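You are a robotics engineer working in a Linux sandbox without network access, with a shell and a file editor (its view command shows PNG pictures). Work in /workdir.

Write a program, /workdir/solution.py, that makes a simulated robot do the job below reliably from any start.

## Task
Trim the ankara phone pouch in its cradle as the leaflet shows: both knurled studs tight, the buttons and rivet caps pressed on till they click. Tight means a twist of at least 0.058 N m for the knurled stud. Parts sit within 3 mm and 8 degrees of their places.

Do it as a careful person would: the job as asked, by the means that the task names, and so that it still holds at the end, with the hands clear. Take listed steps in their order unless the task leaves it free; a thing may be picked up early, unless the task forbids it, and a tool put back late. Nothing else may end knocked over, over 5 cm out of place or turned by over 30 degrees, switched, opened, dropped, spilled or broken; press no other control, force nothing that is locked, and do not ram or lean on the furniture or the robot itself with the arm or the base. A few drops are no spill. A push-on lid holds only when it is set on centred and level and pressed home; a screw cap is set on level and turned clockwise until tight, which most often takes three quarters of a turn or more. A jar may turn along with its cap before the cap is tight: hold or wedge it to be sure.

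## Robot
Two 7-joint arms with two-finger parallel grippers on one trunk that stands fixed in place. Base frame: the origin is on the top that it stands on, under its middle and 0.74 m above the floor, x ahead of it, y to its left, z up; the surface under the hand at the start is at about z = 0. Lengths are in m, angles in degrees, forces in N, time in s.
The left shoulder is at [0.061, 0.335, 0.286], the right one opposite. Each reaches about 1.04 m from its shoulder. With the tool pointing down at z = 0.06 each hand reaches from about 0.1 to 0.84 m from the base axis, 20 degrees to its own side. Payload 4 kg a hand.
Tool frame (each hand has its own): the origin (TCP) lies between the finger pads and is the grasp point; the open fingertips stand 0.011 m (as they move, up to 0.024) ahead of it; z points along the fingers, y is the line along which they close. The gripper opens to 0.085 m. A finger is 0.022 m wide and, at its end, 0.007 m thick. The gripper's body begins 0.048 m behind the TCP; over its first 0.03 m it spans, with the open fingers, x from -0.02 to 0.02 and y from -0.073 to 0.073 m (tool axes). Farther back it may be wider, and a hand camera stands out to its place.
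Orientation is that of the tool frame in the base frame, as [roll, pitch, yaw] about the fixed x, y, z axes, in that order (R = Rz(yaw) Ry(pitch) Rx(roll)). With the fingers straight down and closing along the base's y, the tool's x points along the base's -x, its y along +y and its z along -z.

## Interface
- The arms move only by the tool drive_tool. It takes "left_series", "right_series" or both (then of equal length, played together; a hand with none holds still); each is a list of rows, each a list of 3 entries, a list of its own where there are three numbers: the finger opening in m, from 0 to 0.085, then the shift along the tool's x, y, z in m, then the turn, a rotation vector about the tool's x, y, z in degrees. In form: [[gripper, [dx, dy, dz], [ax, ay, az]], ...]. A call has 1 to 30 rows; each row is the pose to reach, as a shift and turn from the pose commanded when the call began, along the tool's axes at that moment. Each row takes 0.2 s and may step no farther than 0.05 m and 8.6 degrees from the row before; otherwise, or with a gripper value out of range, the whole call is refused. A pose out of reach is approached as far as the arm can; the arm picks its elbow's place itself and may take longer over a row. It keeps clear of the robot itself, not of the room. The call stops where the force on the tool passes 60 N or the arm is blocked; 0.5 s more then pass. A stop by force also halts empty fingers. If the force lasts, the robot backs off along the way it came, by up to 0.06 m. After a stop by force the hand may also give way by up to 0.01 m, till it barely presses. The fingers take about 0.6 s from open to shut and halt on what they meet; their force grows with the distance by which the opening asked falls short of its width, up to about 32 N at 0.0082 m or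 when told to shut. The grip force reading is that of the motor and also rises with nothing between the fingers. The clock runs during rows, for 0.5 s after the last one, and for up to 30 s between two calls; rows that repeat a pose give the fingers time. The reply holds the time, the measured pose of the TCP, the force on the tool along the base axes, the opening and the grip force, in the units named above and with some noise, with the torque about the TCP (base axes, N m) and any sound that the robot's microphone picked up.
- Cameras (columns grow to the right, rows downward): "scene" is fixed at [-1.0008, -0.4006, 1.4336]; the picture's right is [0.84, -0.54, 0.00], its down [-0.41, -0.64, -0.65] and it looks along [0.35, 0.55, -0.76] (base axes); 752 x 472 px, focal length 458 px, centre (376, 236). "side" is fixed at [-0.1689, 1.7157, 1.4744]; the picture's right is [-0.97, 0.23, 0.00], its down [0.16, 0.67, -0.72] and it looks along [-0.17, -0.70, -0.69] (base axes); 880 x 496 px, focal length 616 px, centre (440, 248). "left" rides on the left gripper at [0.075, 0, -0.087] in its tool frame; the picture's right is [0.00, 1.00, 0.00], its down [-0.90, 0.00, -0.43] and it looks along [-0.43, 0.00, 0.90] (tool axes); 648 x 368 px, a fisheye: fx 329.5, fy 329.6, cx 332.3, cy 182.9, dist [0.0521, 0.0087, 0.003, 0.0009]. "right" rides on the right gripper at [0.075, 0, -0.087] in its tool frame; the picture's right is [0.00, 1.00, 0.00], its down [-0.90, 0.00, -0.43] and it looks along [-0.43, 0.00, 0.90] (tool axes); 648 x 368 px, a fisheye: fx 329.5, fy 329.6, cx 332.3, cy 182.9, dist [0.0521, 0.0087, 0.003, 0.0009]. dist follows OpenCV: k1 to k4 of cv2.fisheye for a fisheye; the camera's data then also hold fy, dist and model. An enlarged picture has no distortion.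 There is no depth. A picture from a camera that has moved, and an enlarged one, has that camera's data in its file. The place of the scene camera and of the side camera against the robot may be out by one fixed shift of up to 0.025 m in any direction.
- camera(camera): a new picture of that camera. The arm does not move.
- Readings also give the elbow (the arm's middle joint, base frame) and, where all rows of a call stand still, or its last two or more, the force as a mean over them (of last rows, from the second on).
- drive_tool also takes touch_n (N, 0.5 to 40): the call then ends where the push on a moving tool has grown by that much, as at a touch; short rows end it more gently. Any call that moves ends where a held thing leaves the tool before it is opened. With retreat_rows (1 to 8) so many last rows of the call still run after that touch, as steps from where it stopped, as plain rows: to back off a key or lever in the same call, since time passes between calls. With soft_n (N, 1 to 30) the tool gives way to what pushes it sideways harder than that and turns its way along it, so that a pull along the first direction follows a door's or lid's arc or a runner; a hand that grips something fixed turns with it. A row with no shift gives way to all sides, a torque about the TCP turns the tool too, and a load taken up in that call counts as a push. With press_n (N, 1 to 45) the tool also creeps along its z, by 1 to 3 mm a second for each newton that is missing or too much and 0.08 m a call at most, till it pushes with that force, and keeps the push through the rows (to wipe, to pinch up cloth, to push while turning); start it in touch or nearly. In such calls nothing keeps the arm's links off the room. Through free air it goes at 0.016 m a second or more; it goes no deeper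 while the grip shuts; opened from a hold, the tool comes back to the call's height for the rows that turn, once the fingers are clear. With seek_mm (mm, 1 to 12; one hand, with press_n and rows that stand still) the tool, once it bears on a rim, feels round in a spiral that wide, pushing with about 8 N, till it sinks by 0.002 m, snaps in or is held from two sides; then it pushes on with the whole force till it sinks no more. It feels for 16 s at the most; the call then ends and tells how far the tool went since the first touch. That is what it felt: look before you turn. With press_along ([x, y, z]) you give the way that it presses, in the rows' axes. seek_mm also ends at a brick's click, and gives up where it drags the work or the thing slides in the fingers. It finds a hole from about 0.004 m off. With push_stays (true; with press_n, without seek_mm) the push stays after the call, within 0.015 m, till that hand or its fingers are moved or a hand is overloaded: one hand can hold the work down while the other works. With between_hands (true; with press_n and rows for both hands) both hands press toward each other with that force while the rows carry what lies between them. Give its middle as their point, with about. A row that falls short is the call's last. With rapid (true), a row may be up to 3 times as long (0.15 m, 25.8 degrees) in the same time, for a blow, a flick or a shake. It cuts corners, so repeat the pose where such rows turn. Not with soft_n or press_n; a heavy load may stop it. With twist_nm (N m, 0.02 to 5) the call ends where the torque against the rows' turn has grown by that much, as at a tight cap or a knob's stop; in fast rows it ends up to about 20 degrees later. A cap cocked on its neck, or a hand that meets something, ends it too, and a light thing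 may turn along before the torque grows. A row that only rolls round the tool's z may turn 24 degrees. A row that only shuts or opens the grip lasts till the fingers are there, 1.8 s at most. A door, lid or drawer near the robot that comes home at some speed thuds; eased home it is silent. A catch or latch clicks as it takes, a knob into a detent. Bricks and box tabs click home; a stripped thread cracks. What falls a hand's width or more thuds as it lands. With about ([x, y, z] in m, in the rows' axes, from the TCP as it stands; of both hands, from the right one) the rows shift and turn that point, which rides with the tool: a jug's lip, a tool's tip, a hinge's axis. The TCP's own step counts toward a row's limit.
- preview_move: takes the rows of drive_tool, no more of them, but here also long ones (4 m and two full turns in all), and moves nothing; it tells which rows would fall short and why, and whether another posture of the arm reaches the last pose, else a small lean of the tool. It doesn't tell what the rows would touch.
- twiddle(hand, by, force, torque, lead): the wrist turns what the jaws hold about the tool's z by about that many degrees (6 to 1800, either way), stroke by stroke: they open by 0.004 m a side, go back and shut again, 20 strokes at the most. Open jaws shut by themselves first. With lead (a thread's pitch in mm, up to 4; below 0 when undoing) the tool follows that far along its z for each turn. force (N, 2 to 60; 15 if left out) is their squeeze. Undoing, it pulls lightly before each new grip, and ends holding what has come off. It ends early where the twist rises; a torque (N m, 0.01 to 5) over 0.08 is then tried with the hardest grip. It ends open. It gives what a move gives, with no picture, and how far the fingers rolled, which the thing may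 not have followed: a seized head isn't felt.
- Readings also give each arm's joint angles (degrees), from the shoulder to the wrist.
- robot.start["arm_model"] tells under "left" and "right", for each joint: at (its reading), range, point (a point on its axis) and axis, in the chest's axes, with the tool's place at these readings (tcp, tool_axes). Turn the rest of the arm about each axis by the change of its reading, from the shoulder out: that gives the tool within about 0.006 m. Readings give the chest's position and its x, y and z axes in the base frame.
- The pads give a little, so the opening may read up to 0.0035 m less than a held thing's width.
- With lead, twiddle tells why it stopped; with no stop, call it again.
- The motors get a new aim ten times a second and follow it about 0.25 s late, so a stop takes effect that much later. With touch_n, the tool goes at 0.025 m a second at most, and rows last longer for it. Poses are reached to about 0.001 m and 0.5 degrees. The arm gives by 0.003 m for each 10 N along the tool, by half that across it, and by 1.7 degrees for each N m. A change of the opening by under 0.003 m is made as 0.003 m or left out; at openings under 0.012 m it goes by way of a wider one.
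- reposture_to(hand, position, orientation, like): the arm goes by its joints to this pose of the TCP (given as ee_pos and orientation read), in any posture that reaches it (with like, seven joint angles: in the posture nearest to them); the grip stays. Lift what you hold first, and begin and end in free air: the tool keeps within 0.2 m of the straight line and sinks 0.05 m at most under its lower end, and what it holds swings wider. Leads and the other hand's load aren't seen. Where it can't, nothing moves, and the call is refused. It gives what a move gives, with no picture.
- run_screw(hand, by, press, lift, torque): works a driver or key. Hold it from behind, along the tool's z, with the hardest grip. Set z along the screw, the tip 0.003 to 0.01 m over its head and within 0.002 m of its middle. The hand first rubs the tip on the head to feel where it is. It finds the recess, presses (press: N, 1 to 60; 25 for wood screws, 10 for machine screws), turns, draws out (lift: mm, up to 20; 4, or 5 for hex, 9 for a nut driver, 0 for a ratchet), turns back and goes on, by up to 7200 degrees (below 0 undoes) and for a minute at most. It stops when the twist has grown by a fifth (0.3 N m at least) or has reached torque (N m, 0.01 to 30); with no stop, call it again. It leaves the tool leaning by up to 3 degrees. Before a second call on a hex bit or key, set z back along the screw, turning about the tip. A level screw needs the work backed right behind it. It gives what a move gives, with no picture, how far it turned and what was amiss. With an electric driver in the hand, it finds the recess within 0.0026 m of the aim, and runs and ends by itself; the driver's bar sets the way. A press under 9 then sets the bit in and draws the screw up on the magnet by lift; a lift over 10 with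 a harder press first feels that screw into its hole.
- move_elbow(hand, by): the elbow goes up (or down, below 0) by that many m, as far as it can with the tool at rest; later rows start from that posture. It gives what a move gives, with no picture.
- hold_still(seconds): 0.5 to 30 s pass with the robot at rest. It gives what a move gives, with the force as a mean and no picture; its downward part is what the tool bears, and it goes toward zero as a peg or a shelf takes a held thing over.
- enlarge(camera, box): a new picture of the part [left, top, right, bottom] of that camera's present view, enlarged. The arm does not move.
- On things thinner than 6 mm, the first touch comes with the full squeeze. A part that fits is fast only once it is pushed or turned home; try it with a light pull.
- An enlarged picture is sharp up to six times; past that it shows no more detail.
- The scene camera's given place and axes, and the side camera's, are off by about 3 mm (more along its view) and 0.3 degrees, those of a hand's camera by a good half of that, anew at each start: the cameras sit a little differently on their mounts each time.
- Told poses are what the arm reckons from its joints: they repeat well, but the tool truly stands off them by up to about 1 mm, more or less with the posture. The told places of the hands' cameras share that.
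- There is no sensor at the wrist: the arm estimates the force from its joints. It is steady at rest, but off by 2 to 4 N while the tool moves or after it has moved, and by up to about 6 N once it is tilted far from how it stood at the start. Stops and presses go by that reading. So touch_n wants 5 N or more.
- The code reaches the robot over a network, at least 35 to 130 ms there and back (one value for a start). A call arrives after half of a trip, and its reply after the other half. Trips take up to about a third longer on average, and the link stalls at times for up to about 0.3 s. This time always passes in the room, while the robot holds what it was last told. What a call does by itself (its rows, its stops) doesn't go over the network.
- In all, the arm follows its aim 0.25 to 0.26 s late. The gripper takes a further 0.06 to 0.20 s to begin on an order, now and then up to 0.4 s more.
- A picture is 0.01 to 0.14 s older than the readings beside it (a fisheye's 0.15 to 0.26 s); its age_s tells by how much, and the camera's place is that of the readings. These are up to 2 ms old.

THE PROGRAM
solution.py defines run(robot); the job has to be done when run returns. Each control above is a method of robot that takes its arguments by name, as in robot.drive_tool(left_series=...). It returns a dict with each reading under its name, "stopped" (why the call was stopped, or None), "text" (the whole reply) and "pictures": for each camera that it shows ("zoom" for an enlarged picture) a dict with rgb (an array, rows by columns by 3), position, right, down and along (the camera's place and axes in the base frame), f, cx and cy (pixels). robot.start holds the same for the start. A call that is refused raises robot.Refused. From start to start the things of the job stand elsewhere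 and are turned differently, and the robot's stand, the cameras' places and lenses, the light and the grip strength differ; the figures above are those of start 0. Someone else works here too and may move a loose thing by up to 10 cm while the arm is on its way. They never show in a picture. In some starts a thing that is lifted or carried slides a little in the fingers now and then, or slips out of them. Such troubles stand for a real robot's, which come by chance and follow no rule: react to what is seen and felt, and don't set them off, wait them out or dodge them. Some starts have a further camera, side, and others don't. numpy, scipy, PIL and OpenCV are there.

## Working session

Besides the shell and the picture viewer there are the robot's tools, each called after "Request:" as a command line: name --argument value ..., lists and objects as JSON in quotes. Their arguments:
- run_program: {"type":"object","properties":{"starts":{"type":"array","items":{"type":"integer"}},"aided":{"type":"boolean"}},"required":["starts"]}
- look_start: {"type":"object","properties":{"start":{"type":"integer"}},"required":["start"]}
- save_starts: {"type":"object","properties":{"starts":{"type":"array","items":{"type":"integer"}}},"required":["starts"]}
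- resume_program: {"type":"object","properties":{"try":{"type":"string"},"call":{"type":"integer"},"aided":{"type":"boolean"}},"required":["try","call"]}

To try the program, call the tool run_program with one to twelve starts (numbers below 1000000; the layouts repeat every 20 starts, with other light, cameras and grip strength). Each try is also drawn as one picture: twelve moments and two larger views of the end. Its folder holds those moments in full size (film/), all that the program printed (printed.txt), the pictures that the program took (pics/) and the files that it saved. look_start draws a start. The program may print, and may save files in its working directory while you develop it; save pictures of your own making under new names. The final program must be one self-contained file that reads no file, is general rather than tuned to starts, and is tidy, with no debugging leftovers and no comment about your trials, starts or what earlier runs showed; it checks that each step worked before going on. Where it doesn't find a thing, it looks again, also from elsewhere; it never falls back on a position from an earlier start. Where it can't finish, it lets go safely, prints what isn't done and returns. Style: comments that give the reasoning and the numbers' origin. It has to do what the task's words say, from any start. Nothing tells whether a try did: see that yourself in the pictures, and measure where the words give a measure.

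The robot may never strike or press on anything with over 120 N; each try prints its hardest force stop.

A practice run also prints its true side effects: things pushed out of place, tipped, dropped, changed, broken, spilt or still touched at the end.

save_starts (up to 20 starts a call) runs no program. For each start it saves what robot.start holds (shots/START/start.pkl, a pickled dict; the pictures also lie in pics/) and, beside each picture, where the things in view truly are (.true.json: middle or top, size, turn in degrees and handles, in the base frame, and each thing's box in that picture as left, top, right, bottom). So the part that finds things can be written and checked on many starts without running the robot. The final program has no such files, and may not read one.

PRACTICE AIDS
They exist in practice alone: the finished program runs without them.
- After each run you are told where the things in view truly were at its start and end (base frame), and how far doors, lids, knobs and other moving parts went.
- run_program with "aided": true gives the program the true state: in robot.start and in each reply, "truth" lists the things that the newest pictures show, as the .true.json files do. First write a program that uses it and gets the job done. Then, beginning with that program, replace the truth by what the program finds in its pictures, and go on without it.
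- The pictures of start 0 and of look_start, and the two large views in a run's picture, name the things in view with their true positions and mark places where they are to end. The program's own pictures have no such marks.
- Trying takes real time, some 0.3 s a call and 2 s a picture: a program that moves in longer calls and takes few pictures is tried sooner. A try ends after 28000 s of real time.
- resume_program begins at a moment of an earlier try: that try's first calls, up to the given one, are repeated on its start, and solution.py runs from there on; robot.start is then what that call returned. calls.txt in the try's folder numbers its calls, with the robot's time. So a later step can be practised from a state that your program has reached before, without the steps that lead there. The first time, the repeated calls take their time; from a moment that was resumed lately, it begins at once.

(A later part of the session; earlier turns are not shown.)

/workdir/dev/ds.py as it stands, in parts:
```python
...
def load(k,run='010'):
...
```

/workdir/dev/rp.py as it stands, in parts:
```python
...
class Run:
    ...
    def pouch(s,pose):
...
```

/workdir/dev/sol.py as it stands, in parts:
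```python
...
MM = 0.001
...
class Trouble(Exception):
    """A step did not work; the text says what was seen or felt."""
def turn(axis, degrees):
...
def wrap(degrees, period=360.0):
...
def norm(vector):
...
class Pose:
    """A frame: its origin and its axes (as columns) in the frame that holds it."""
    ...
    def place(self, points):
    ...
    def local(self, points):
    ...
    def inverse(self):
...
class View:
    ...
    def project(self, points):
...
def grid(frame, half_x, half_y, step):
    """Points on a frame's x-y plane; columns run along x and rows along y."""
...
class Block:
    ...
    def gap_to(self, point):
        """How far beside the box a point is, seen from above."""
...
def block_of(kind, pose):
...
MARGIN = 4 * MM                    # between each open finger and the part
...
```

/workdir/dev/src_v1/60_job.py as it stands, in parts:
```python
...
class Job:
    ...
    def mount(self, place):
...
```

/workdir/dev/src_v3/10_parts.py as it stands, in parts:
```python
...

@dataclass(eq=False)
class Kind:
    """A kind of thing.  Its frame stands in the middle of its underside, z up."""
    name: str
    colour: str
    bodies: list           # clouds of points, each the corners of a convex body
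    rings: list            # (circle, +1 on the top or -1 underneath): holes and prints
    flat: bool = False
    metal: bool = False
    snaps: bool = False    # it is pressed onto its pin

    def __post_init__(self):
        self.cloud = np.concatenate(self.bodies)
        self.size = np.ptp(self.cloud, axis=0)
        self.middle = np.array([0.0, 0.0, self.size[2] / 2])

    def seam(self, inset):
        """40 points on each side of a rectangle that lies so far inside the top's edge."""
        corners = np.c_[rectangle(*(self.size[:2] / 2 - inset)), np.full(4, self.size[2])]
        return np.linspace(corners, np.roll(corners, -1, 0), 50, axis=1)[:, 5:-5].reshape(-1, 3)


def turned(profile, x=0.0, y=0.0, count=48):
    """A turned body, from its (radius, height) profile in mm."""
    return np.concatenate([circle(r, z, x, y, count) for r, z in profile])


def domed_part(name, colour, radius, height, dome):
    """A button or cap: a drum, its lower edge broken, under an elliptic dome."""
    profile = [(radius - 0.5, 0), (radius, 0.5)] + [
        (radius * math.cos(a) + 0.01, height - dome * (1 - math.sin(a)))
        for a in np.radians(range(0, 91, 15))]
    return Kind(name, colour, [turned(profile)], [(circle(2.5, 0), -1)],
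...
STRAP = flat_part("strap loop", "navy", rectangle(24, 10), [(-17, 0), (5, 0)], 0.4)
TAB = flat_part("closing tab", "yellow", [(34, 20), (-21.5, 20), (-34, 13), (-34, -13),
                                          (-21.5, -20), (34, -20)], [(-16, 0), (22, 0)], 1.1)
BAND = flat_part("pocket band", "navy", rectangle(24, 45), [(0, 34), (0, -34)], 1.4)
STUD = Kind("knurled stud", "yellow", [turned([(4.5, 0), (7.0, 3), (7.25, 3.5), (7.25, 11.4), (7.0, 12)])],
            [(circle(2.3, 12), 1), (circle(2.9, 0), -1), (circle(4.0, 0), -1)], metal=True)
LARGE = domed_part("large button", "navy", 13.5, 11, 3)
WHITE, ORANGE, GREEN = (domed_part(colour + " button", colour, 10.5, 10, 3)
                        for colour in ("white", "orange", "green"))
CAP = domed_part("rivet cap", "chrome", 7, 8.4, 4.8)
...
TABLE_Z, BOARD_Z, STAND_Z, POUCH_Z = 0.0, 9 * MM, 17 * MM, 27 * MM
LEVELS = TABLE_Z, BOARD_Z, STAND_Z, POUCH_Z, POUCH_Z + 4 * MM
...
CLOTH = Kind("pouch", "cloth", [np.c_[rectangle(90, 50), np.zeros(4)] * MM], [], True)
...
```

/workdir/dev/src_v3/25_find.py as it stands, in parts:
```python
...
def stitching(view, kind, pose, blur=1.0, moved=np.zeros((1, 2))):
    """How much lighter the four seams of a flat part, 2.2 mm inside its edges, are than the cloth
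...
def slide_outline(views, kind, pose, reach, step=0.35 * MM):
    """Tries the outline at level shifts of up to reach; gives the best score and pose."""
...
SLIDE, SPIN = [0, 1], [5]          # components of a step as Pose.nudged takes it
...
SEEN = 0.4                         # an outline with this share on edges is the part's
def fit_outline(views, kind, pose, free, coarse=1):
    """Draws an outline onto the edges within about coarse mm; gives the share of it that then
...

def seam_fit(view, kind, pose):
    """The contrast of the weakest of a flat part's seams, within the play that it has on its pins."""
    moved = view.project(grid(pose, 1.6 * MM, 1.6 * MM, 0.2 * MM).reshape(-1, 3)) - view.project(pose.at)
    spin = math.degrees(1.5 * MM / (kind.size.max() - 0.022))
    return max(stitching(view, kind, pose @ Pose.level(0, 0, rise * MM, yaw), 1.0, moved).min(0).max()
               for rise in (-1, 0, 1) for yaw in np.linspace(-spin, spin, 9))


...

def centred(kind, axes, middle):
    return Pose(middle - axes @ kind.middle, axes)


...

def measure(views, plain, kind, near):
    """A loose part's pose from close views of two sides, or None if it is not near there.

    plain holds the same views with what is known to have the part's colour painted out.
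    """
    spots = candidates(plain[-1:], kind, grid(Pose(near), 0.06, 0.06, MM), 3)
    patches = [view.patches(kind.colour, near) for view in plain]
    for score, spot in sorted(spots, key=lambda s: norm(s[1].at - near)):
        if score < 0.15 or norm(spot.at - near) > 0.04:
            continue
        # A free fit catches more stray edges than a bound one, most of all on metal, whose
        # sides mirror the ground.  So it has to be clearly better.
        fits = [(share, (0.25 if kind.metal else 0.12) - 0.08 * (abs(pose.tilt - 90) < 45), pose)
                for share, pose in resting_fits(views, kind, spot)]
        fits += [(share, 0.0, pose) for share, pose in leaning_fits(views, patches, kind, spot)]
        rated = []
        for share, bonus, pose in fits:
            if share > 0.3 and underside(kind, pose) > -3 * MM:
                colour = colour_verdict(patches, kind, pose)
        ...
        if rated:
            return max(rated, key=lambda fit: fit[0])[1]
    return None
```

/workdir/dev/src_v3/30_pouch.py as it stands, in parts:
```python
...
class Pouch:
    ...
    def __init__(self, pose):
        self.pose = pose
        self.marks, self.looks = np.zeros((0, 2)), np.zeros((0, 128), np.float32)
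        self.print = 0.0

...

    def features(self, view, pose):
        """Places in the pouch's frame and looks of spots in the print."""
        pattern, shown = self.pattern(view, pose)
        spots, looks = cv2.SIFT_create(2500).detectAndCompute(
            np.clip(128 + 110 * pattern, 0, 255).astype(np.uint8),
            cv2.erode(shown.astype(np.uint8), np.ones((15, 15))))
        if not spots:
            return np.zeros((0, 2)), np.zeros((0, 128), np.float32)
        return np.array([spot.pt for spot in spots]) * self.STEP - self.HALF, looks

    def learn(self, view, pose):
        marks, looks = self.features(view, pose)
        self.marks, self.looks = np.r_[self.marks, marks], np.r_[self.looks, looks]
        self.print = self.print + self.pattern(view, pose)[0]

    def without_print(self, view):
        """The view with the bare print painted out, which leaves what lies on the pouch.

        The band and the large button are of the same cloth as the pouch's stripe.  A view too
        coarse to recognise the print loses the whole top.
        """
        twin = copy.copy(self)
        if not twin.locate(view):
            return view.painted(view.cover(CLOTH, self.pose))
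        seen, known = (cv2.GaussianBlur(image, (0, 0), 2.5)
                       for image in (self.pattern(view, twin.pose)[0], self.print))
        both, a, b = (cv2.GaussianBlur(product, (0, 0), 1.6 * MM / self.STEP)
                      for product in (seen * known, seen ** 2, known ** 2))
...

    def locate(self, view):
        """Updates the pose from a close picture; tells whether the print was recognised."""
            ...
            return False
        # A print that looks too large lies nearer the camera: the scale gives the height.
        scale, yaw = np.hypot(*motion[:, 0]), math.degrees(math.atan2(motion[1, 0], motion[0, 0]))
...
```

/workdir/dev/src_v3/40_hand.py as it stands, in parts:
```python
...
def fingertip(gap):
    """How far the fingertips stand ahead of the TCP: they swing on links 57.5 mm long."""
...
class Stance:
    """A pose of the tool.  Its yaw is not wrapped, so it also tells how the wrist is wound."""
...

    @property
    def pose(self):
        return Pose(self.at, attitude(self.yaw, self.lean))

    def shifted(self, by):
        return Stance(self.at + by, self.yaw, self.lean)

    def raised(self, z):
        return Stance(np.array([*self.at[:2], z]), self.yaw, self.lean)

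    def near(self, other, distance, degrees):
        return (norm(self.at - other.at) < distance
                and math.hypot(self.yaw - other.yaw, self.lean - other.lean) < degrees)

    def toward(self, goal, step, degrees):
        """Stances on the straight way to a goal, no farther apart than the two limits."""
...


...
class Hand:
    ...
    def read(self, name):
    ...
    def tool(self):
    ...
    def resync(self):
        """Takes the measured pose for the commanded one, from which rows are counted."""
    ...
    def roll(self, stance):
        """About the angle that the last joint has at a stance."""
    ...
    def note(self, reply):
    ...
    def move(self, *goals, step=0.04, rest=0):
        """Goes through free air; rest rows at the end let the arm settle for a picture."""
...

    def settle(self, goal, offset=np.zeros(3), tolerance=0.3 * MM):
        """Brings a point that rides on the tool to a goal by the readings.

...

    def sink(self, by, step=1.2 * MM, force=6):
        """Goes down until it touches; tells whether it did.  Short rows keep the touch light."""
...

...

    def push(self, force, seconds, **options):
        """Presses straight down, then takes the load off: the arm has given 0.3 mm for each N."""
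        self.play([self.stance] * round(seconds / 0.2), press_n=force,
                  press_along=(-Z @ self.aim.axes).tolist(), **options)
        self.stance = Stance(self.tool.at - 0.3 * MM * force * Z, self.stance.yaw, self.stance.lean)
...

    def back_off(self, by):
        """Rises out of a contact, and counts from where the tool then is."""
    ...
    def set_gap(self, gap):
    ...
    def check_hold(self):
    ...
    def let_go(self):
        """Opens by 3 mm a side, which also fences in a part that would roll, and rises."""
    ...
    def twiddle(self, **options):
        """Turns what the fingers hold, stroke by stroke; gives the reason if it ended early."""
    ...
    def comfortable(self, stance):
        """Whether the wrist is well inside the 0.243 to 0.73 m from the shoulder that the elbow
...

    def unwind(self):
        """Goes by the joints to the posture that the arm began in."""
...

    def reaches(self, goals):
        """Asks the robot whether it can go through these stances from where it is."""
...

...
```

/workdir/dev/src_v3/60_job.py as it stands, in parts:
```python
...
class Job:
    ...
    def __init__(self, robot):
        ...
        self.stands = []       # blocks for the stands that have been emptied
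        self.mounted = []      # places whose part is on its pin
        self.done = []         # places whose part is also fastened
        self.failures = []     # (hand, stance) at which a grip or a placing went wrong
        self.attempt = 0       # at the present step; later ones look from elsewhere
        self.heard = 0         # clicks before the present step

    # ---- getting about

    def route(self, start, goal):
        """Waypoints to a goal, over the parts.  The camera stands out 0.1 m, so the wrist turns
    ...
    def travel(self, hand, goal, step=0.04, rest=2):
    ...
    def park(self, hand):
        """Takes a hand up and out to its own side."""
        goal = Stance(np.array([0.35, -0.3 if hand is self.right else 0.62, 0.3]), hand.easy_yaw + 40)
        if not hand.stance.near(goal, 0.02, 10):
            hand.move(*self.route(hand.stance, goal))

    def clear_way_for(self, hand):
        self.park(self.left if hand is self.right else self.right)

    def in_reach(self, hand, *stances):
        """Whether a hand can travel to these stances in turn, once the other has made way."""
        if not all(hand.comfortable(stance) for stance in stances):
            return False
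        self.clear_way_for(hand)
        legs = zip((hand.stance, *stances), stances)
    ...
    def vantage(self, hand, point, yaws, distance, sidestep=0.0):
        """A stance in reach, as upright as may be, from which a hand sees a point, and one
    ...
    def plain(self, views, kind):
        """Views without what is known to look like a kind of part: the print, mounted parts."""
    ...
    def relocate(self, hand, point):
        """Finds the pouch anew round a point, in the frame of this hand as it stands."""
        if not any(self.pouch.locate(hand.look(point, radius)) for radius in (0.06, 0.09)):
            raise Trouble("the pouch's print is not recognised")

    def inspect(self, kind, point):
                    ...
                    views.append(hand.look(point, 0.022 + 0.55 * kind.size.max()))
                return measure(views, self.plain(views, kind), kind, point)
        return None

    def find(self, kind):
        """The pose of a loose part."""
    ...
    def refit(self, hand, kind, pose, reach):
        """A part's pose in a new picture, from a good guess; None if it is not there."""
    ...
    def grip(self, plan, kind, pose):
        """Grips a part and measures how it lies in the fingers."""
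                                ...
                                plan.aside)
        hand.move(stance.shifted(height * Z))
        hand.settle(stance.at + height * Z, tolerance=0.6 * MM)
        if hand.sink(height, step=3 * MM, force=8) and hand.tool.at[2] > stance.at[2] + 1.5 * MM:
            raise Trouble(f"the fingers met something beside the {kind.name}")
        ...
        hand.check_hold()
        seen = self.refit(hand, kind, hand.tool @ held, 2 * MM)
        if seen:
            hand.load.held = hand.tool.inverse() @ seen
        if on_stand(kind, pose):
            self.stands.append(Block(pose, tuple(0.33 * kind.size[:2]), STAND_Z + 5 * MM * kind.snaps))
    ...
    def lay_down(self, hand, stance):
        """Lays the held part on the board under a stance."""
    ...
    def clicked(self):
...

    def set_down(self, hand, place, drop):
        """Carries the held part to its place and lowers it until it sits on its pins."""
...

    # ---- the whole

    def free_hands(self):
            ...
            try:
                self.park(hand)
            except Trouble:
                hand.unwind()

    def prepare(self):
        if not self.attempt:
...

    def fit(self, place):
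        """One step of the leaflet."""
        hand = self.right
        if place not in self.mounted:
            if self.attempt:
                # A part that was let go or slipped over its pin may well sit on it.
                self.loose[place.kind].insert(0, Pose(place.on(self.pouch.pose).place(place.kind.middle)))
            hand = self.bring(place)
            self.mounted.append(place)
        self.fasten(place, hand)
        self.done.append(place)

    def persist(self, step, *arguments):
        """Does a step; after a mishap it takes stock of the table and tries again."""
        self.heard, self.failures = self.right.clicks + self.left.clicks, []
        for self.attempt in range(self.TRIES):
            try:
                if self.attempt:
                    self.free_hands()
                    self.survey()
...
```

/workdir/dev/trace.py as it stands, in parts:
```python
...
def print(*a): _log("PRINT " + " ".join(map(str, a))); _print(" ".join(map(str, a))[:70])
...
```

View /workdir/start0/pics/000_right.png

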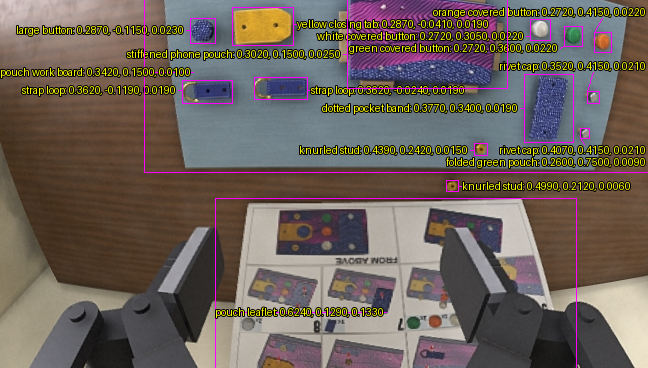

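```bash
cd /workdir && cat dev/x_sink.py; tail -50 runs/016_start8/trace.txt | cut -c1-200; sed -n '/^def clearance/,/^    return room/p' dev/src/50_plan.py
```

```text
def _experiment(robot):
    job = Job(robot); rng = np.random.default_rng(0)
    for hand, at, yaw in ((job.left, (.336, .25, .10), -164), (job.right, (.287, .10, .10), -130)):
        hand.gap = 0.01
        job.travel(hand, Stance(np.array(at), yaw))
        for mode in ("plain", "plain", "plain", "fix", "fix", "fix", "half", "half", "half", "still"):
            goal = np.array(at) + np.r_[rng.normal(0, .004, 2), 0]
            hand.move(Stance(goal + np.r_[rng.normal(0, .003, 2), 0.002], yaw)); hand.move(Stance(goal, yaw), rest=1)
            es = []
            for i in range(8):
                e = goal - hand.tool.at; es.append(e[:2])
                g = {"plain": 0, "fix": 1.0, "half": 0.5, "still": 0}[mode]
                hand.play([hand.stance.shifted(np.r_[g * e[:2], -1.5 * MM * (mode != "still")])], touch_n=6)
            _log("%s %s %s" % (hand.side[0], mode, " ".join("%+.1f,%+.1f" % tuple(e * 1000) for e in es)))
  12    17 l plain -0.2,-0.1 -0.7,-0.1 -0.3,-0.0 -0.1,+0.1 -0.3,+0.1 -0.2,-0.0 +0.0,+0.1 -0.4,+0.1
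  22    24 l plain -0.7,-0.6 -0.2,-0.4 -0.2,-0.3 -0.3,-0.5 -0.5,-0.2 -0.5,-0.3 -0.5,-0.5 -0.7,-0.4
  32    32 l plain -0.6,+0.5 -0.3,+0.4 -0.2,+0.4 -0.0,+0.2 -0.4,-0.6 -0.7,+0.0 -0.3,+0.2 -0.5,+0.0
  42    40 l fix -0.4,-0.1 -0.0,-0.2 -0.2,-0.2 +0.4,-0.1 -0.3,+0.3 +0.1,+0.1 +0.3,+0.3 -0.1,+0.2
  52    48 l fix -0.4,+0.1 +0.1,+0.2 -0.5,-0.7 -0.1,+0.4 +0.5,+0.0 -0.3,+0.2 -0.3,-0.9 -0.2,+0.0
  62    56 l fix -0.9,+0.8 +0.2,-0.6 +0.4,+0.1 -0.0,+0.1 -0.2,+0.1 -0.2,+0.2 -0.0,-0.0 +0.3,+0.1
  72    64 l half -0.8,-0.0 +0.0,-0.0 -0.4,+0.1 +0.2,+0.2 +0.2,-0.0 +0.3,+0.2 +0.0,+0.2 +0.1,+0.3
  82    71 l half -0.3,-0.2 -0.2,+0.1 +0.5,-0.2 -0.2,-0.2 -0.1,-0.0 -0.3,+0.2 -0.4,-0.0 -0.0,+0.2
  92    79 l half -0.0,+0.3 -0.4,+0.4 +0.2,+0.2 -0.1,-0.8 -0.0,+0.3 +0.2,+0.2 +0.1,+0.1 -0.2,+0.2
 102    87 l still -0.0,+0.2 -0.1,+0.2 -0.1,+0.2 -0.1,+0.2 -0.1,+0.2 -0.1,+0.2 -0.1,+0.2 -0.1,+0.2
 114   101 r plain -0.4,+0.1 -0.2,+0.1 -0.1,+0.4 -0.1,+0.4 -0.1,+0.4 -0.1,+0.7 -0.3,+0.3 -0.1,+0.5
 124   109 r plain -0.3,+0.1 -0.1,+0.2 -0.3,+0.7 -0.3,+0.5 +0.1,+0.3 -0.2,+0.1 -0.3,+0.2 -0.1,+0.3
 134   117 r plain +0.2,-0.0 +0.1,+0.1 +0.3,+0.2 +0.4,+0.3 +0.1,-0.2 +0.2,+0.1 +0.3,+0.3 +0.4,+0.2
 144   125 r fix +0.6,+0.4 -0.6,-0.7 -0.1,+0.7 -0.3,-0.3 +0.7,-0.5 -0.6,-0.2 +0.8,+0.7 -0.7,-0.4
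 154   132 r fix +0.3,+0.1 -0.3,+0.3 -0.5,-0.1 +1.0,-0.3 -0.5,+0.1 -0.4,-0.0 +0.6,-0.3 -0.6,-0.1
 164   140 r fix -0.1,-0.2 -0.2,-0.2 +1.0,+0.3 -0.9,+0.3 +0.1,+0.0 -0.2,-0.8 +0.1,+0.2 +0.4,+0.2
 174   148 r half -0.4,-0.4 +0.7,+0.3 +0.0,+0.1 -0.1,-0.1 +0.1,+0.3 +0.1,+0.2 +0.0,+0.1 -0.3,-0.1
 184   156 r half -0.2,-0.5 -0.2,-0.2 +0.5,+0.4 +0.0,+0.1 +0.1,+0.1 +0.1,+0.3 -0.2,-0.2 -0.2,+0.1
 194   164 r half -0.1,-0.2 +0.1,-0.1 +0.0,-0.1 +0.1,-0.1 +0.1,+0.3 +0.1,-0.1 -0.3,-0.1 -0.5,-0.4
 204   171 r still +0.3,-0.6 +0.2,-0.6 +0.2,-0.6 +0.2,-0.6 +0.2,-0.6 +0.2,-0.6 +0.2,-0.6 +0.2,-0.6
def clearance(stance, gap, blocks, leaflet):
    """The least room that the gripper has from things, in m (below 0: it hits)."""
    fingers, body = (stance.pose.place(points) for points in gripper_points(gap))
    room = min(leaflet.distance(fingers).min(), leaflet.distance(body).min() - 8 * MM,
               body[:, 2].min() - 0.015)
    for block in blocks:
        if block.top > fingers[:, 2].min() and block.gap_to(stance.at) < 0.09:
            room = min(room, block.distance(fingers).min())
        if block.top > body[:, 2].min() - 0.01:
            # The body's points are few, so each stands for all within 30 mm round it.
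            over = body[block.distance(body * [1, 1, 0] - Z) < 0.03, 2]
            room = min(room, over.min(initial=1.0) - block.top - 3 * MM)
    return room
```

```bash
cd /workdir && grep -a -n "move failed\|PRINT\|Plan(" runs/015_start11/trace.txt | grep -av "> grip" | cut -c1-230 | head -20; echo; awk '/> fit +rivet-34/{f=1} f' runs/015_start8/trace.txt | grep -a "height_on\|drive_tool\|on_pins\|measure" | cut -c1-190 | tail -14; echo; cat runs/01[3-5]_*/trace.txt | grep -a "press_n': [24]5" | sed 's/.*press_n.: \([0-9]*\).*heard=\([a-zA-Z]*\).*/\1 \2/' | sort | uniq -c
```

```text
19:  57    79  plan  strap35 P(312.8,-15.7,17.0 y-90.0 t0.0) -> Plan(0.0 right S(312.8,-12.7,41.3 y-90 l0) S(287.9,104.7,51.3 y-90 l0) a0)
39:  83   110  plan  strap-35 P(312.7,-110.7,17.0 y-90.1 t0.0) -> Plan(0.0 right S(312.7,-107.7,41.3 y-90 l0) S(217.8,104.5,51.1 y-90 l0) a0)
61: 114   153  plan  knurled35 P(109.3,-17.1,0.0 y0.0 t0.0) -> Plan(0.0 left S(109.3,-17.1,26.5 y-165 l0) S(287.8,96.6,57.7 y-165 l0) a0) cpu1.7
74: 134   187   move failed: aim S(350.0,620.0,300.0 y-130 l0) at S(338.1,614.6,300.7 y-131 l1) joints [-175.5, -40.3, -84.8, 91.6, -40.2, 91.5, 41.1]
77: 134   187 PRINT Mishap: the left arm fell short of its aim
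90: 167   229   move failed: aim S(350.0,620.0,300.0 y-130 l0) at S(333.8,615.4,300.9 y-124 l1) joints [-175.5, -36.6, -89.0, 92.0, -36.6, 88.3, 31.6]
93: 167   229 PRINT Mishap: the left arm fell short of its aim
106: 195   266   move failed: aim S(350.0,620.0,300.0 y-130 l0) at S(337.1,613.9,300.6 y-127 l1) joints [-175.4, -37.1, -88.5, 92.0, -37.5, 88.8, 34.9]
109: 195   266 PRINT Mishap: the left arm fell short of its aim
122: 228   308   move failed: aim S(350.0,620.0,300.0 y-130 l0) at S(336.0,613.2,300.7 y-125 l1) joints [-175.2, -35.4, -90.6, 92.1, -35.5, 87.4, 30.9]
125: 228   308 PRINT Mishap: the left arm fell short of its aim
138: 261   349   move failed: aim S(350.0,620.0,300.0 y-130 l0) at S(334.7,615.0,301.3 y-123 l1) joints [-175.4, -36.7, -88.9, 91.9, -36.7, 88.5, 30.2]
141: 261   349 PRINT Mishap: the left arm fell short of its aim
154: 289   385   move failed: aim S(350.0,620.0,300.0 y-130 l0) at S(335.2,613.6,301.0 y-126 l0) joints [-175.5, -38.6, -86.6, 91.8, -38.6, 90.4, 35.0]
157: 289   385 PRINT Mishap: the left arm fell short of its aim
170: 322   427   move failed: aim S(350.0,620.0,300.0 y-130 l0) at S(342.3,614.9,301.3 y-129 l1) joints [-175.3, -34.2, -92.8, 91.5, -34.6, 86.1, 32.5]
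173: 322   427 PRINT Mishap: the left arm fell short of its aim
186: 355   468   move failed: aim S(350.0,620.0,300.0 y-130 l0) at S(335.9,614.7,302.1 y-122 l1) joints [-175.3, -40.7, -83.6, 91.9, -40.7, 91.9, 33.9]
189: 355   468 PRINT Mishap: the left arm fell short of its aim
190: 355   468 PRINT Giving up: the step keeps failing

 593  1165   measure [V,V] [V,V] rivet [403.3, 512.4, 21.0] -> P(405.3,513.8,17.0 y0.0 t0.0)  TRUE [408, 514, 21] y-90.0 t0 [343, 311, 38] y-82.0 t35 cpu3.9 q=0.07,0.09
 610  1190   on_pins rivet-34 0.00159 -> True
 617  1201   height_on_pins  R rivet-34 -> 0.003267  TRUE [270, 308, 37] y-91.0 t0 [343, 311, 38] y-82.0 t36 q=0.74
 617  1201   on_pins rivet-34 0.003267 -> True
 622  1210    drive_tool {'press_n': 25, 'press_along': [0.0, 0.0, 1.0]} z=[0.2697, 0.308, 0.0624] F=[-3.1, -8.5, 24.6] heard=snap rolled=None stop=None

      4 25 None
     62 25 snap
      2 45 None
      3 45 snap
```

```bash
cd /workdir && grep -a -B3 -A2 "press_n': 25.*heard=None" runs/01[3-5]_*/trace.txt | cut -c1-220 | sed "s/'press_along': [^}]*//"
```

```text
runs/014_start15/trace.txt- 534  1066   height_on_pins  L rivet34 -> 0.002137  TRUE [410, 471, 21] y-91.0 t0 [336, 267, 37] y-92.0 t0 q=0.63
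runs/014_start15/trace.txt- 534  1066   on_pins rivet34 0.002137 -> True
runs/014_start15/trace.txt- 534  1066   > press_home  L rivet34
runs/014_start15/trace.txt: 538  1074    drive_tool {'press_n': 25, } z=[0.3376, 0.2677, 0.0639] F=[-1.6, 0.3, 25.2] heard=None rolled=None stop=None
runs/014_start15/trace.txt- 540  1076    drive_tool {'press_n': 45, } z=[0.3378, 0.2677, 0.0627] F=[-5.6, 2.0, 45.9] heard=snap rolled=None stop=None
runs/014_start15/trace.txt- 542  1079 > fit  rivet-34
--
runs/015_start12/trace.txt- 483  1005   height_on_pins  L rivet34 -> 0.003221  TRUE [407, 415, 21] y-90.0 t0 [337, 209, 37] y-91.0 t0 q=0.74
runs/015_start12/trace.txt- 483  1005   on_pins rivet34 0.003221 -> True
runs/015_start12/trace.txt- 483  1005   > press_home  L rivet34
runs/015_start12/trace.txt: 488  1014    drive_tool {'press_n': 25, } z=[0.3374, 0.2096, 0.064] F=[-1.5, 1.0, 24.5] heard=None rolled=None stop=None
runs/015_start12/trace.txt- 490  1018    drive_tool {'press_n': 45, } z=[0.3372, 0.2099, 0.0628] F=[-4.1, 3.1, 46.7] heard=snap rolled=None stop=None
runs/015_start12/trace.txt- 492  1020 > fit  rivet-34
--
runs/015_start3/trace.txt- 533  1048   height_on_pins  L rivet34 -> 0.002678  TRUE [407, 414, 21] y-90.0 t0 [338, 207, 37] y-92.0 t0 q=0.74
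runs/015_start3/trace.txt- 533  1048   on_pins rivet34 0.002678 -> True
runs/015_start3/trace.txt- 533  1048   > press_home  L rivet34
runs/015_start3/trace.txt: 537  1056    drive_tool {'press_n': 25, } z=[0.3386, 0.2055, 0.0633] F=[-2.4, 3.0, 24.6] heard=None rolled=None stop=None
runs/015_start3/trace.txt- 539  1059    drive_tool {'press_n': 45, } z=[0.3384, 0.2054, 0.0625] F=[-4.4, 3.9, 43.2] heard=snap rolled=None stop=None
runs/015_start3/trace.txt- 541  1061 > fit  rivet-34
--
runs/015_start8/trace.txt- 571  1140   on_pins rivet34 -0.00371 -> True
runs/015_start8/trace.txt- 571  1140   > press_home  L rivet34
runs/015_start8/trace.txt- 576  1146    settle l [-0.9, -0.4, 0.1] [0.2, -0.5, -1.0] [0.6, 0.3, 0.1] [-0.7, 0.6, 0.1]
runs/015_start8/trace.txt: 578  1150    drive_tool {'press_n': 25, } z=[0.3351, 0.308, 0.0675] F=[-3.9, 2.2, 24.8] heard=None rolled=None stop=None
runs/015_start8/trace.txt- 580  1153    drive_tool {'press_n': 45, } z=[0.3353, 0.3077, 0.0672] F=[-7.3, 2.2, 45.9] heard=None rolled=None stop=None
runs/015_start8/trace.txt- 582  1156    drive_tool {'press_n': 45, } z=[0.3358, 0.3077, 0.0672] F=[-5.5, 1.4, 43.4] heard=None rolled=None stop=None
```

```bash
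cd /workdir && python3 - <<'EOF'
import re
def sub(path, old, new):
    s = open(path).read()
    assert s.count(old) == 1, (path, old[:60], s.count(old))
    open(path, 'w').write(s.replace(old, new))
def between(path, a, b, new):
    s = open(path).read()
    i = s.index(a); j = s.index(b, i) if b else len(s)
    open(path, 'w').write(s[:i] + new + s[j:])

# ---- parts
p = 'dev/src/10_parts.py'
between(p, '@dataclass(eq=False)\nclass Place:', None, '''@dataclass(eq=False)
class Place:
    """Where a part belongs.  All in mm: its seat in the pouch's frame, the heights of its
    pins above the seat, and how high it rests there before it is fastened."""
    kind: Kind
    seat: tuple
    pins: tuple
    loose: float = 0.0

    def on(self, pouch):
        return pouch @ Pose.level(*np.multiply(self.seat, MM))

    def holds(self, pouch, pose):
        """Whether a part at a pose sits on this place's pins.  A round part's middle can be
        there in no other way, which is well, since the tilt of bright metal is hard to see."""
        error = self.on(pouch).inverse() @ pose
        x, y, z = (error.place(self.kind.middle) - self.kind.middle) / MM
        askew = wrap(error.yaw, 180 if self.kind is BAND else 360)
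        square = not self.kind.flat or (error.tilt < 5 and abs(askew) < 5)
        return square and math.hypot(x, y) < 2.5 and -3 < z < self.loose + 2.5


LEAFLET_STEPS = [
    Place(STRAP, (48, 35, 0), (6.2, 13)), Place(STRAP, (48, -35, 0), (6.2, 13)),
    Place(STUD, (53, 35, 4), (9,), 4.4), Place(STUD, (53, -35, 4), (9,), 4.4),
    Place(TAB, (54, 0, 0), (6.2, 10.2)),
    Place(LARGE, (38, 0, 4), (6.2,), 1.2),
    Place(WHITE, (-9, 31, 0), (6.2,), 1.2), Place(ORANGE, (-9, 0, 0), (6.2,), 1.2),
    Place(GREEN, (-9, -31, 0), (6.2,), 1.2),
    Place(BAND, (-58, 0, 0), (9.7, 9.7)),
    Place(CAP, (-58, 34, 4), (5.7,), 2.0), Place(CAP, (-58, -34, 4), (5.7,), 2.0)]
''')

# ---- find
p = 'dev/src/25_find.py'
between(p, 'def seam_fit(', 'def centred(', '''def lies_at(view, kind, pose):
    """Whether a view shows a part at a pose, within the play that it has on its pins."""
    if not kind.flat:
        share, fitted = fit_outline([view], kind, slide_outline([view], kind, pose, 3 * MM)[1], SLIDE)
        return share > SEEN and norm(fitted.at - pose.at) < 2.7 * MM
    shifts = grid(pose, 1.6 * MM, 1.6 * MM, 0.2 * MM).reshape(-1, 3)
    moved = view.project(shifts) - view.project(pose.at)
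    spin = math.degrees(1.5 * MM / (kind.size.max() - 0.022))
    poses = [pose @ Pose.level(0, 0, rise * MM, yaw)
             for rise in (-1, 0, 1) for yaw in np.linspace(-spin, spin, 9)]
    # The weakest of the four seams has a contrast of 0.2 or more; off the pins it is under 0.03.
    return max(stitching(view, kind, pose, 1.0, moved).min(0).max() for pose in poses) > 0.05


''')
sub(p, '''            return max(rated, key=lambda fit: fit[0])[1]
''', '''            return levelled(kind, max(rated, key=lambda fit: fit[0])[1])
''')
sub(p, '''def measure(views, plain''', '''def levelled(kind, pose):
    """A part that seems to lean a little near a known level is taken to lie squarely on it."""
    x, y, z = pose.place(kind.middle) - kind.middle
    level = min(LEVELS, key=lambda level: abs(level - z))
    slight = pose.tilt < (6 if kind.flat else 12) and abs(level - z) < 3.5 * MM
    return Pose.level(x, y, level, pose.yaw) if slight else pose


def measure(views, plain''')

# ---- pouch
p = 'dev/src/30_pouch.py'
sub(p, 'np.zeros((0, 2)), np.zeros((0, 128), np.float32)\n        self.print', 'np.zeros((0, 3)), np.zeros((0, 128), np.float32)\n        self.print')
between(p, '    def features(self', '    def without_print', '''    def features(self, view, pose):
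        """Places on the pouch's top, in its frame, and looks of spots in the print."""
        pattern, shown = self.pattern(view, pose)
        spots, looks = cv2.SIFT_create(2500).detectAndCompute(
            np.clip(128 + 110 * pattern, 0, 255).astype(np.uint8),
            cv2.erode(shown.astype(np.uint8), np.ones((15, 15))))
        marks = np.reshape([(*spot.pt, 0) for spot in spots], (-1, 3)) * self.STEP - [*self.HALF, 0]
        return marks, looks if spots else self.looks[:0]

    def raised(self, view, marks, heights):
        """Where marks that seem to lie on the pouch's top are, if they lie so much higher."""
        eye = self.pose.local(view.camera.at)
        return marks + (eye - marks) * np.reshape(heights, (-1, 1)) / eye[2]

    def learn(self, view, pose):
        marks, looks = self.features(view, pose)
        self.marks, self.looks = np.r_[self.marks, marks], np.r_[self.looks, looks]
        self.print = self.print + self.pattern(view, pose)[0]

    def learn_patch(self, view, place):
        """Takes the dots on a flat part for marks too, since it hides those under it."""
        marks, looks = self.features(view, self.pose)
        marks = self.raised(view, marks, place.kind.size[2])
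        on_it = np.all(abs(marks - np.multiply(place.seat, MM))[:, :2] < place.kind.size[:2] / 2, axis=1)
        self.marks, self.looks = np.r_[self.marks, marks[on_it]], np.r_[self.looks, looks[on_it]]

''')
between(p, '    def locate(self', '        # A print that looks too large', '''    def locate(self, view, reach=8 * MM):
        """Updates the pose from a close picture; tells whether the print was recognised."""
        marks, looks = self.features(view, self.pose)
        pairs = []
        for mark, look, near in zip(marks, looks, cKDTree(self.marks).query_ball_point(marks, reach)):
            unlike = np.linalg.norm(self.looks[near] - look, axis=1)
            if near and unlike.min() < 200:
                pairs.append((self.marks[near[unlike.argmin()]], mark))
        if len(pairs) < 40:
            return False
        known, seen = np.array(pairs).transpose(1, 0, 2)
        seen = self.raised(view, seen, known[:, 2])
        motion, agree = cv2.estimateAffinePartial2D(known[:, :2] / MM, seen[:, :2] / MM,
                                                    ransacReprojThreshold=0.25)
        # A few marks, or marks in a cluster, would give the turn and the scale badly.
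        if motion is None or agree.sum() < 40 or norm(known[agree[:, 0] > 0].std(0)) < 15 * MM:
            return False
''')

# ---- hand
p = 'dev/src/40_hand.py'
between(p, '    def settle(self', '    def sink(self', '''    def settle(self, goal, offset=np.zeros(3), tolerance=0.4 * MM):
        """Brings a point that rides on the tool the last few mm to a goal, by the readings.

        The joints come to rest up to 1 mm off their aim.  About half of that stays from one
        small step to the next, so half of it is made good each time.
        """
        for _ in range(6):
            x, y, z = goal - self.tool.place(offset)
            if math.hypot(x, y) < tolerance and abs(z) < 0.7 * MM:
                return
            self.move(self.stance.shifted([x / 2, y / 2, np.clip(z, -1.2 * MM, 1.2 * MM)]))

''')
sub(p, '''    def push(self, force, seconds, **options):''', '''    def push(self, force, seconds):''')
sub(p, '''press_along=(-Z @ self.aim.axes).tolist(), **options)''', '''press_along=(-Z @ self.aim.axes).tolist())''')
between(p, '    def unwind(self', '    def reaches(self', '''    @property
    def contorted(self):
        """Reaching across the trunk can leave the shoulder bent over backward."""
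        first, second, *_ = self.read("joint angles")
        return abs(first) > 140 or second < 0

    def unwind(self, stance):
        """Goes by the joints to a stance, in a posture like the one that the arm began in."""
        angles = Rotation.from_matrix(stance.pose.axes).as_euler("xyz", degrees=True)
        self.note(self.robot.reposture_to(hand=self.side, position=stance.at.tolist(),
                                          orientation=angles.tolist(),
                                          like=list(self.robot.start[self.side + "_joint angles"])))
        self.resync()

''')

# ---- job
p = 'dev/src/60_job.py'
sub(p, '''        self.mounted = []      # places whose part is on its pin
        self.done = []         # places whose part is also fastened
''', '''        self.done = []         # places whose part is on and fastened
''')
sub(p, '''        self.heard = 0         # clicks before the present step
''', '''        self.heard = 0         # clicks before the present step
        self.astray = False    # its part looked to be on its pin, but did not feel so
''')
sub(p, '''        if not hand.stance.near(goal, 0.02, 10):
            hand.move(*self.route(hand.stance, goal))
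''', '''        try:
            if not hand.stance.near(goal, 0.02, 10):
                hand.move(*self.route(hand.stance, goal))
        except Trouble:
            # Going by the joints may dip by 0.05 m, so it has to begin well over the parts.
            if hand.tool.at[2] < self.CARRY_Z + 0.05:
                hand.move(hand.stance.raised(self.CARRY_Z + 0.07))
            hand.unwind(goal)
        if hand.contorted:
            hand.unwind(goal)
''')
s = open(p).read().replace('self.mounted', 'self.done'); open(p, 'w').write(s)
sub(p, '''        if not any(self.pouch.locate(hand.look(point, radius)) for radius in (0.06, 0.09)):
''', '''        if not any(self.pouch.locate(hand.look(point, radius), reach)
                   for radius, reach in ((0.06, 8 * MM), (0.09, 20 * MM))):
''')
sub(p, '''                return measure(views, self.plain(views, kind), kind, point)
''', '''                if block_of(CLOTH, self.pouch.pose).gap_to(point) < 0:
                    self.pouch.locate(hand.look(point, 0.07))
                return measure(views, self.plain(views, kind), kind, point)
''')
sub(p, '''        hand.move(stance.shifted(height * Z))
        hand.settle(stance.at + height * Z, tolerance=0.6 * MM)
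        if hand.sink(height, step=3 * MM, force=8) and''', '''        hand.move(stance.shifted(height * Z))
        hand.settle(stance.at + height * Z, tolerance=0.7 * MM)
        if hand.sink(height, step=3 * MM, force=8) and''')
sub(p, '''        seen = self.refit(hand, kind, hand.tool @ held, 2 * MM)
        if seen:
            hand.load.held = hand.tool.inverse() @ seen
''', '''        seen = plan.to_seat and self.refit(hand, kind, hand.tool @ held, 2.5 * MM)
        if seen:
            # So if it is seen off their middle, it is the camera's mount that is still out.
            seen = hand.tool.inverse() @ seen
            error = seen.place(kind.middle)[1] * Y
            hand.mount = hand.mount.shifted(-error)
            hand.load.held = held if kind.metal else seen.shifted(-error)
''')
between(p, '    def set_down(self', '    # ---- the whole', '''    def lower(self, hand, place, goal):
        """Lowers the held part onto a goal; tells whether the pins went into its holes."""
        def height():
            return ((hand.tool @ hand.load.held).at[2] - goal[2]) / MM

        hand.settle(goal + (max(place.pins) + 0.5) * MM * Z, hand.load.held.at)
        # A hole's rim may catch on a pin's taper.  Each new light push then draws it on further.
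        for _ in range(5):
            before = height()
            hand.sink((before - place.loose + 1) * MM)
            hand.check_hold()
            # Leaning fingers meet the cloth before the part does.
            if height() < place.loose + 1.2 or hand.lowest < goal[2] + 1.5 * MM or self.clicked():
                return True
            if before - height() < 0.25:
                break
        # A part that missed stands on the tips.  One that has them well inside slides on alone.
        return height() < min(place.pins) - 1.6

    def set_down(self, hand, place, drop):
        """Carries the held part to its place, and lets it go on its pins."""
        kind, gripped = place.kind, hand.load.held
        hover = (max(place.pins) + 4) * MM * Z
        self.travel(hand, drop.shifted(hover), step=0.025, rest=3)
        # A hole takes a pin's tip that is up to 1.6 mm off; after two misses the aim feels round.
        for trial, off in enumerate(1.3 * MM * np.array([0 * X, 0 * X, X, -X, Y, -Y])):
            hand.check_hold()
            self.relocate(hand, place.on(self.pouch.pose).at)
            # Only a new picture tells if the part has slid in the fingers.  But it misleads if the
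            # part slid down, and on metal that mirrors the pads, so it is believed by turns.
            seen = trial % 2 == kind.metal and self.refit(hand, kind, hand.tool @ gripped, 2.5 * MM)
            hand.load.held = hand.tool.inverse() @ seen if seen else gripped
            part, target = hand.tool @ hand.load.held, place.on(self.pouch.pose)
            goal = target.at + turn(Z, hand.stance.yaw) @ off
            askew = wrap(target.yaw - part.yaw, 180) if kind.flat else 0.0
            hand.move(Stance(hand.stance.at + goal + hover - part.at, hand.stance.yaw + askew,
                             hand.stance.lean))
            if self.lower(hand, place, goal):
                hand.let_go()
                self.astray = False
                return
            hand.back_off((goal + hover - (hand.tool @ hand.load.held).at)[2])
        raise Trouble(f"the {kind.name} does not go onto its pin")

    def bring(self, place):
        """Gets a loose part onto its pins; gives the hand that did, or None if it was on them."""
        kind = place.kind
        for _ in range(6):
            pose = self.find(kind)
            # A stud is left on its post in any case: its thread may have taken.
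            if place.holds(self.pouch.pose, pose) and not (self.astray and kind.snaps):
                return None
            plan = self.plan(place, pose)
            try:
                self.grip(plan, kind, pose)
                if plan.to_seat:
                    self.set_down(plan.hand, place, plan.drop)
                    return plan.hand
                self.lay_down(plan.hand, plan.drop)
            except Trouble:
                self.failures.append((plan.hand, plan.hand.stance))
                raise
        raise Trouble(f"the {kind.name} does not come to lie upright")

    # ---- fastening

    def over_seat(self, place, hand):
        """Brings a hand straight over a seat, free to turn; this hand if it can."""
        above = place.on(self.pouch.pose).at * [1, 1, 0] + (POUCH_Z + 0.085) * Z
        for hand in dict.fromkeys((hand, *self.hands)):
            yaws = [hand.stance.yaw, *(hand.easy_yaw + np.array([0, -60, 60]))]
            for yaw in np.roll(yaws, -self.attempt):
                low = Stance(above - 0.06 * Z, yaw)
                if (all(hand.comfortable(Stance(low.at, yaw + more)) for more in (-60, 60))
                        and self.in_reach(hand, Stance(above, yaw), low)):
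                    hand.gap = hand.OPEN
                    self.travel(hand, Stance(above, yaw), rest=3)
                    self.relocate(hand, place.on(self.pouch.pose).at)
                    return hand
        raise Trouble(f"no hand reaches straight down on the {place.kind.name}")

    def sits(self, hand, place):
        """Whether a picture from over its seat shows a part on its pins."""
        # A stud may be anywhere along its thread, so it is looked for half way.
        target = place.on(self.pouch.pose).shifted(min(place.loose, 2.2) * MM * Z)
        view = hand.look(target.place(place.kind.middle), 0.55 * place.kind.size.max() + 8 * MM)
        return self.clicked() or (not self.astray and lies_at(view, place.kind, target))

    def feel_top(self, hand, place):
        """Sets the shut fingertips on a round part; gives its height above its seat in mm."""
        home = place.on(self.pouch.pose).at + (place.kind.size[2] + fingertip(0.0)) * Z
        above = (place.loose + 7) * MM
        hand.set_gap(0.0)
        hand.move(Stance(home + (above + 2 * MM) * Z, hand.stance.yaw), step=0.02)
        hand.settle(home + above * Z, tolerance=0.6 * MM)
        hand.sink(above + 3 * MM)
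        return (hand.tool.at[2] - home[2]) / MM

    def press_home(self, hand, place):
        """Presses a button or cap with the shut fingertips until it clicks.  The grip alone
        could not: a part slides in it at about 27 N."""
        for force in (25, 45, 45):
            if not self.clicked():
                hand.push(force, 1.4)
        if not self.clicked():
            self.astray = True
            raise Trouble(f"the {place.kind.name} does not click")

    def screw_home(self, hand, place):
        """Runs a stud down its post and tightens it."""
        width = STUD.size[0]
        # At 5 mm over the strap the fingertips hold the knurl all the way down, and they pass
        # over the strap's own pin and D-ring.
        axis = place.on(self.pouch.pose).at + (5 * MM + fingertip(width)) * Z
        hand.back_off(5 * MM)
        hand.set_gap(width + 2 * MARGIN)
        hand.settle(axis + 0.015 * Z)
        if hand.sink(0.015, step=3 * MM, force=8):
            raise Trouble("the fingers met something beside the stud")
        # The thread's 4.4 mm at a pitch of 0.7 mm are 2300 degrees.  The twist asked for is about
        # twice the 0.058 N m that count as tight, and it has to come up twice running.
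        yaw, stops = hand.stance.yaw, 0
        for _ in range(8):
            hand.settle(axis)
            hand.set_gap(width - 3.5 * MM)
            stopped = hand.twiddle(by=720, force=20, torque=0.11, lead=0.7)
            hand.set_gap(width + 1.5 * MARGIN)
            hand.move(Stance(hand.stance.at, yaw))
            stops = stops + 1 if "rose to the torque" in str(stopped) else 0
            if stops == 2:
                hand.back_off(0.02)
                if self.feel_top(hand, place) < place.loose / 2:
                    return
                break
        raise Trouble("the stud does not come down tight")

    def fasten(self, hand, place):
        """Feels that a round part is on its pin, and screws or presses it home."""
        # A bare pin is 2.7 mm or more lower, and a part that leans on it 3 mm or more higher.
        # The touch is good to about 1 mm, and is doubted more with each try.
        height, slack = self.feel_top(hand, place), 0.15 * self.attempt
        if not self.clicked() and not -1.5 - slack < height < place.loose + 1.8 + slack:
            self.astray = True
            raise Trouble(f"the {place.kind.name} does not feel to be on its pin")
        (self.screw_home if place.kind is STUD else self.press_home)(hand, place)
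        hand.back_off(0.02)

    def study_band(self, hand, place):
        """Learns the band's dots, from where enough of the print shows beside it."""
        point = self.pouch.pose.place([-25 * MM, 0, 0])
        for yaw in hand.easy_yaw + np.array([45, -45]):
            stances = self.vantage(hand, point, [yaw, yaw - 30, yaw + 30], 0.11)
            if stances:
                self.travel(hand, stances[0], rest=4)
                view = hand.look(point, 0.08)
                if self.pouch.locate(view):
                    self.pouch.learn_patch(view, place)

''')
sub(p, '''            try:
                self.park(hand)
            except Trouble:
                hand.unwind()
''', '''            self.park(hand)
''')
between(p, '    def fit(self', '    def persist(self', '''    def fit(self, place):
        """One step of the leaflet."""
        kind = place.kind
        # After a mishap the part may well sit on its pins: it was let go, or slipped, over them.
        hand = self.attempt and self.over_seat(place, self.right)
        if not (hand and self.sits(hand, place)):
            if self.attempt:
                self.loose[kind].insert(0, Pose(place.on(self.pouch.pose).place(kind.middle)))
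            carrier = self.bring(place)
            hand = self.over_seat(place, carrier if carrier and kind is not STUD else self.right)
            if carrier and not self.sits(hand, place):
                raise Trouble(f"the {kind.name} is not on its pin")
        if kind is BAND:
            self.study_band(hand, place)
        elif not kind.flat and not self.clicked():
            self.fasten(hand, place)
        self.done.append(place)

''')
sub(p, '''        self.heard, self.failures = self.right.clicks + self.left.clicks, []
''', '''        self.heard, self.failures, self.astray = self.right.clicks + self.left.clicks, [], False
''')
EOF
grep -n "\.pin\b\|on_pins\|seam_fit\|lies_flat\|height_on" dev/src/*.py dev/trace.py dev/*.sh
```

```text
dev/trace.py:46:for _n in ("plan", "refit", "height_on_pins"):
dev/trace.py:48:Place.on_pins = _wrap(Place.on_pins, "on_pins")
dev/trace.py:65:seam_fit = _wrap(seam_fit, "seam_fit")
```

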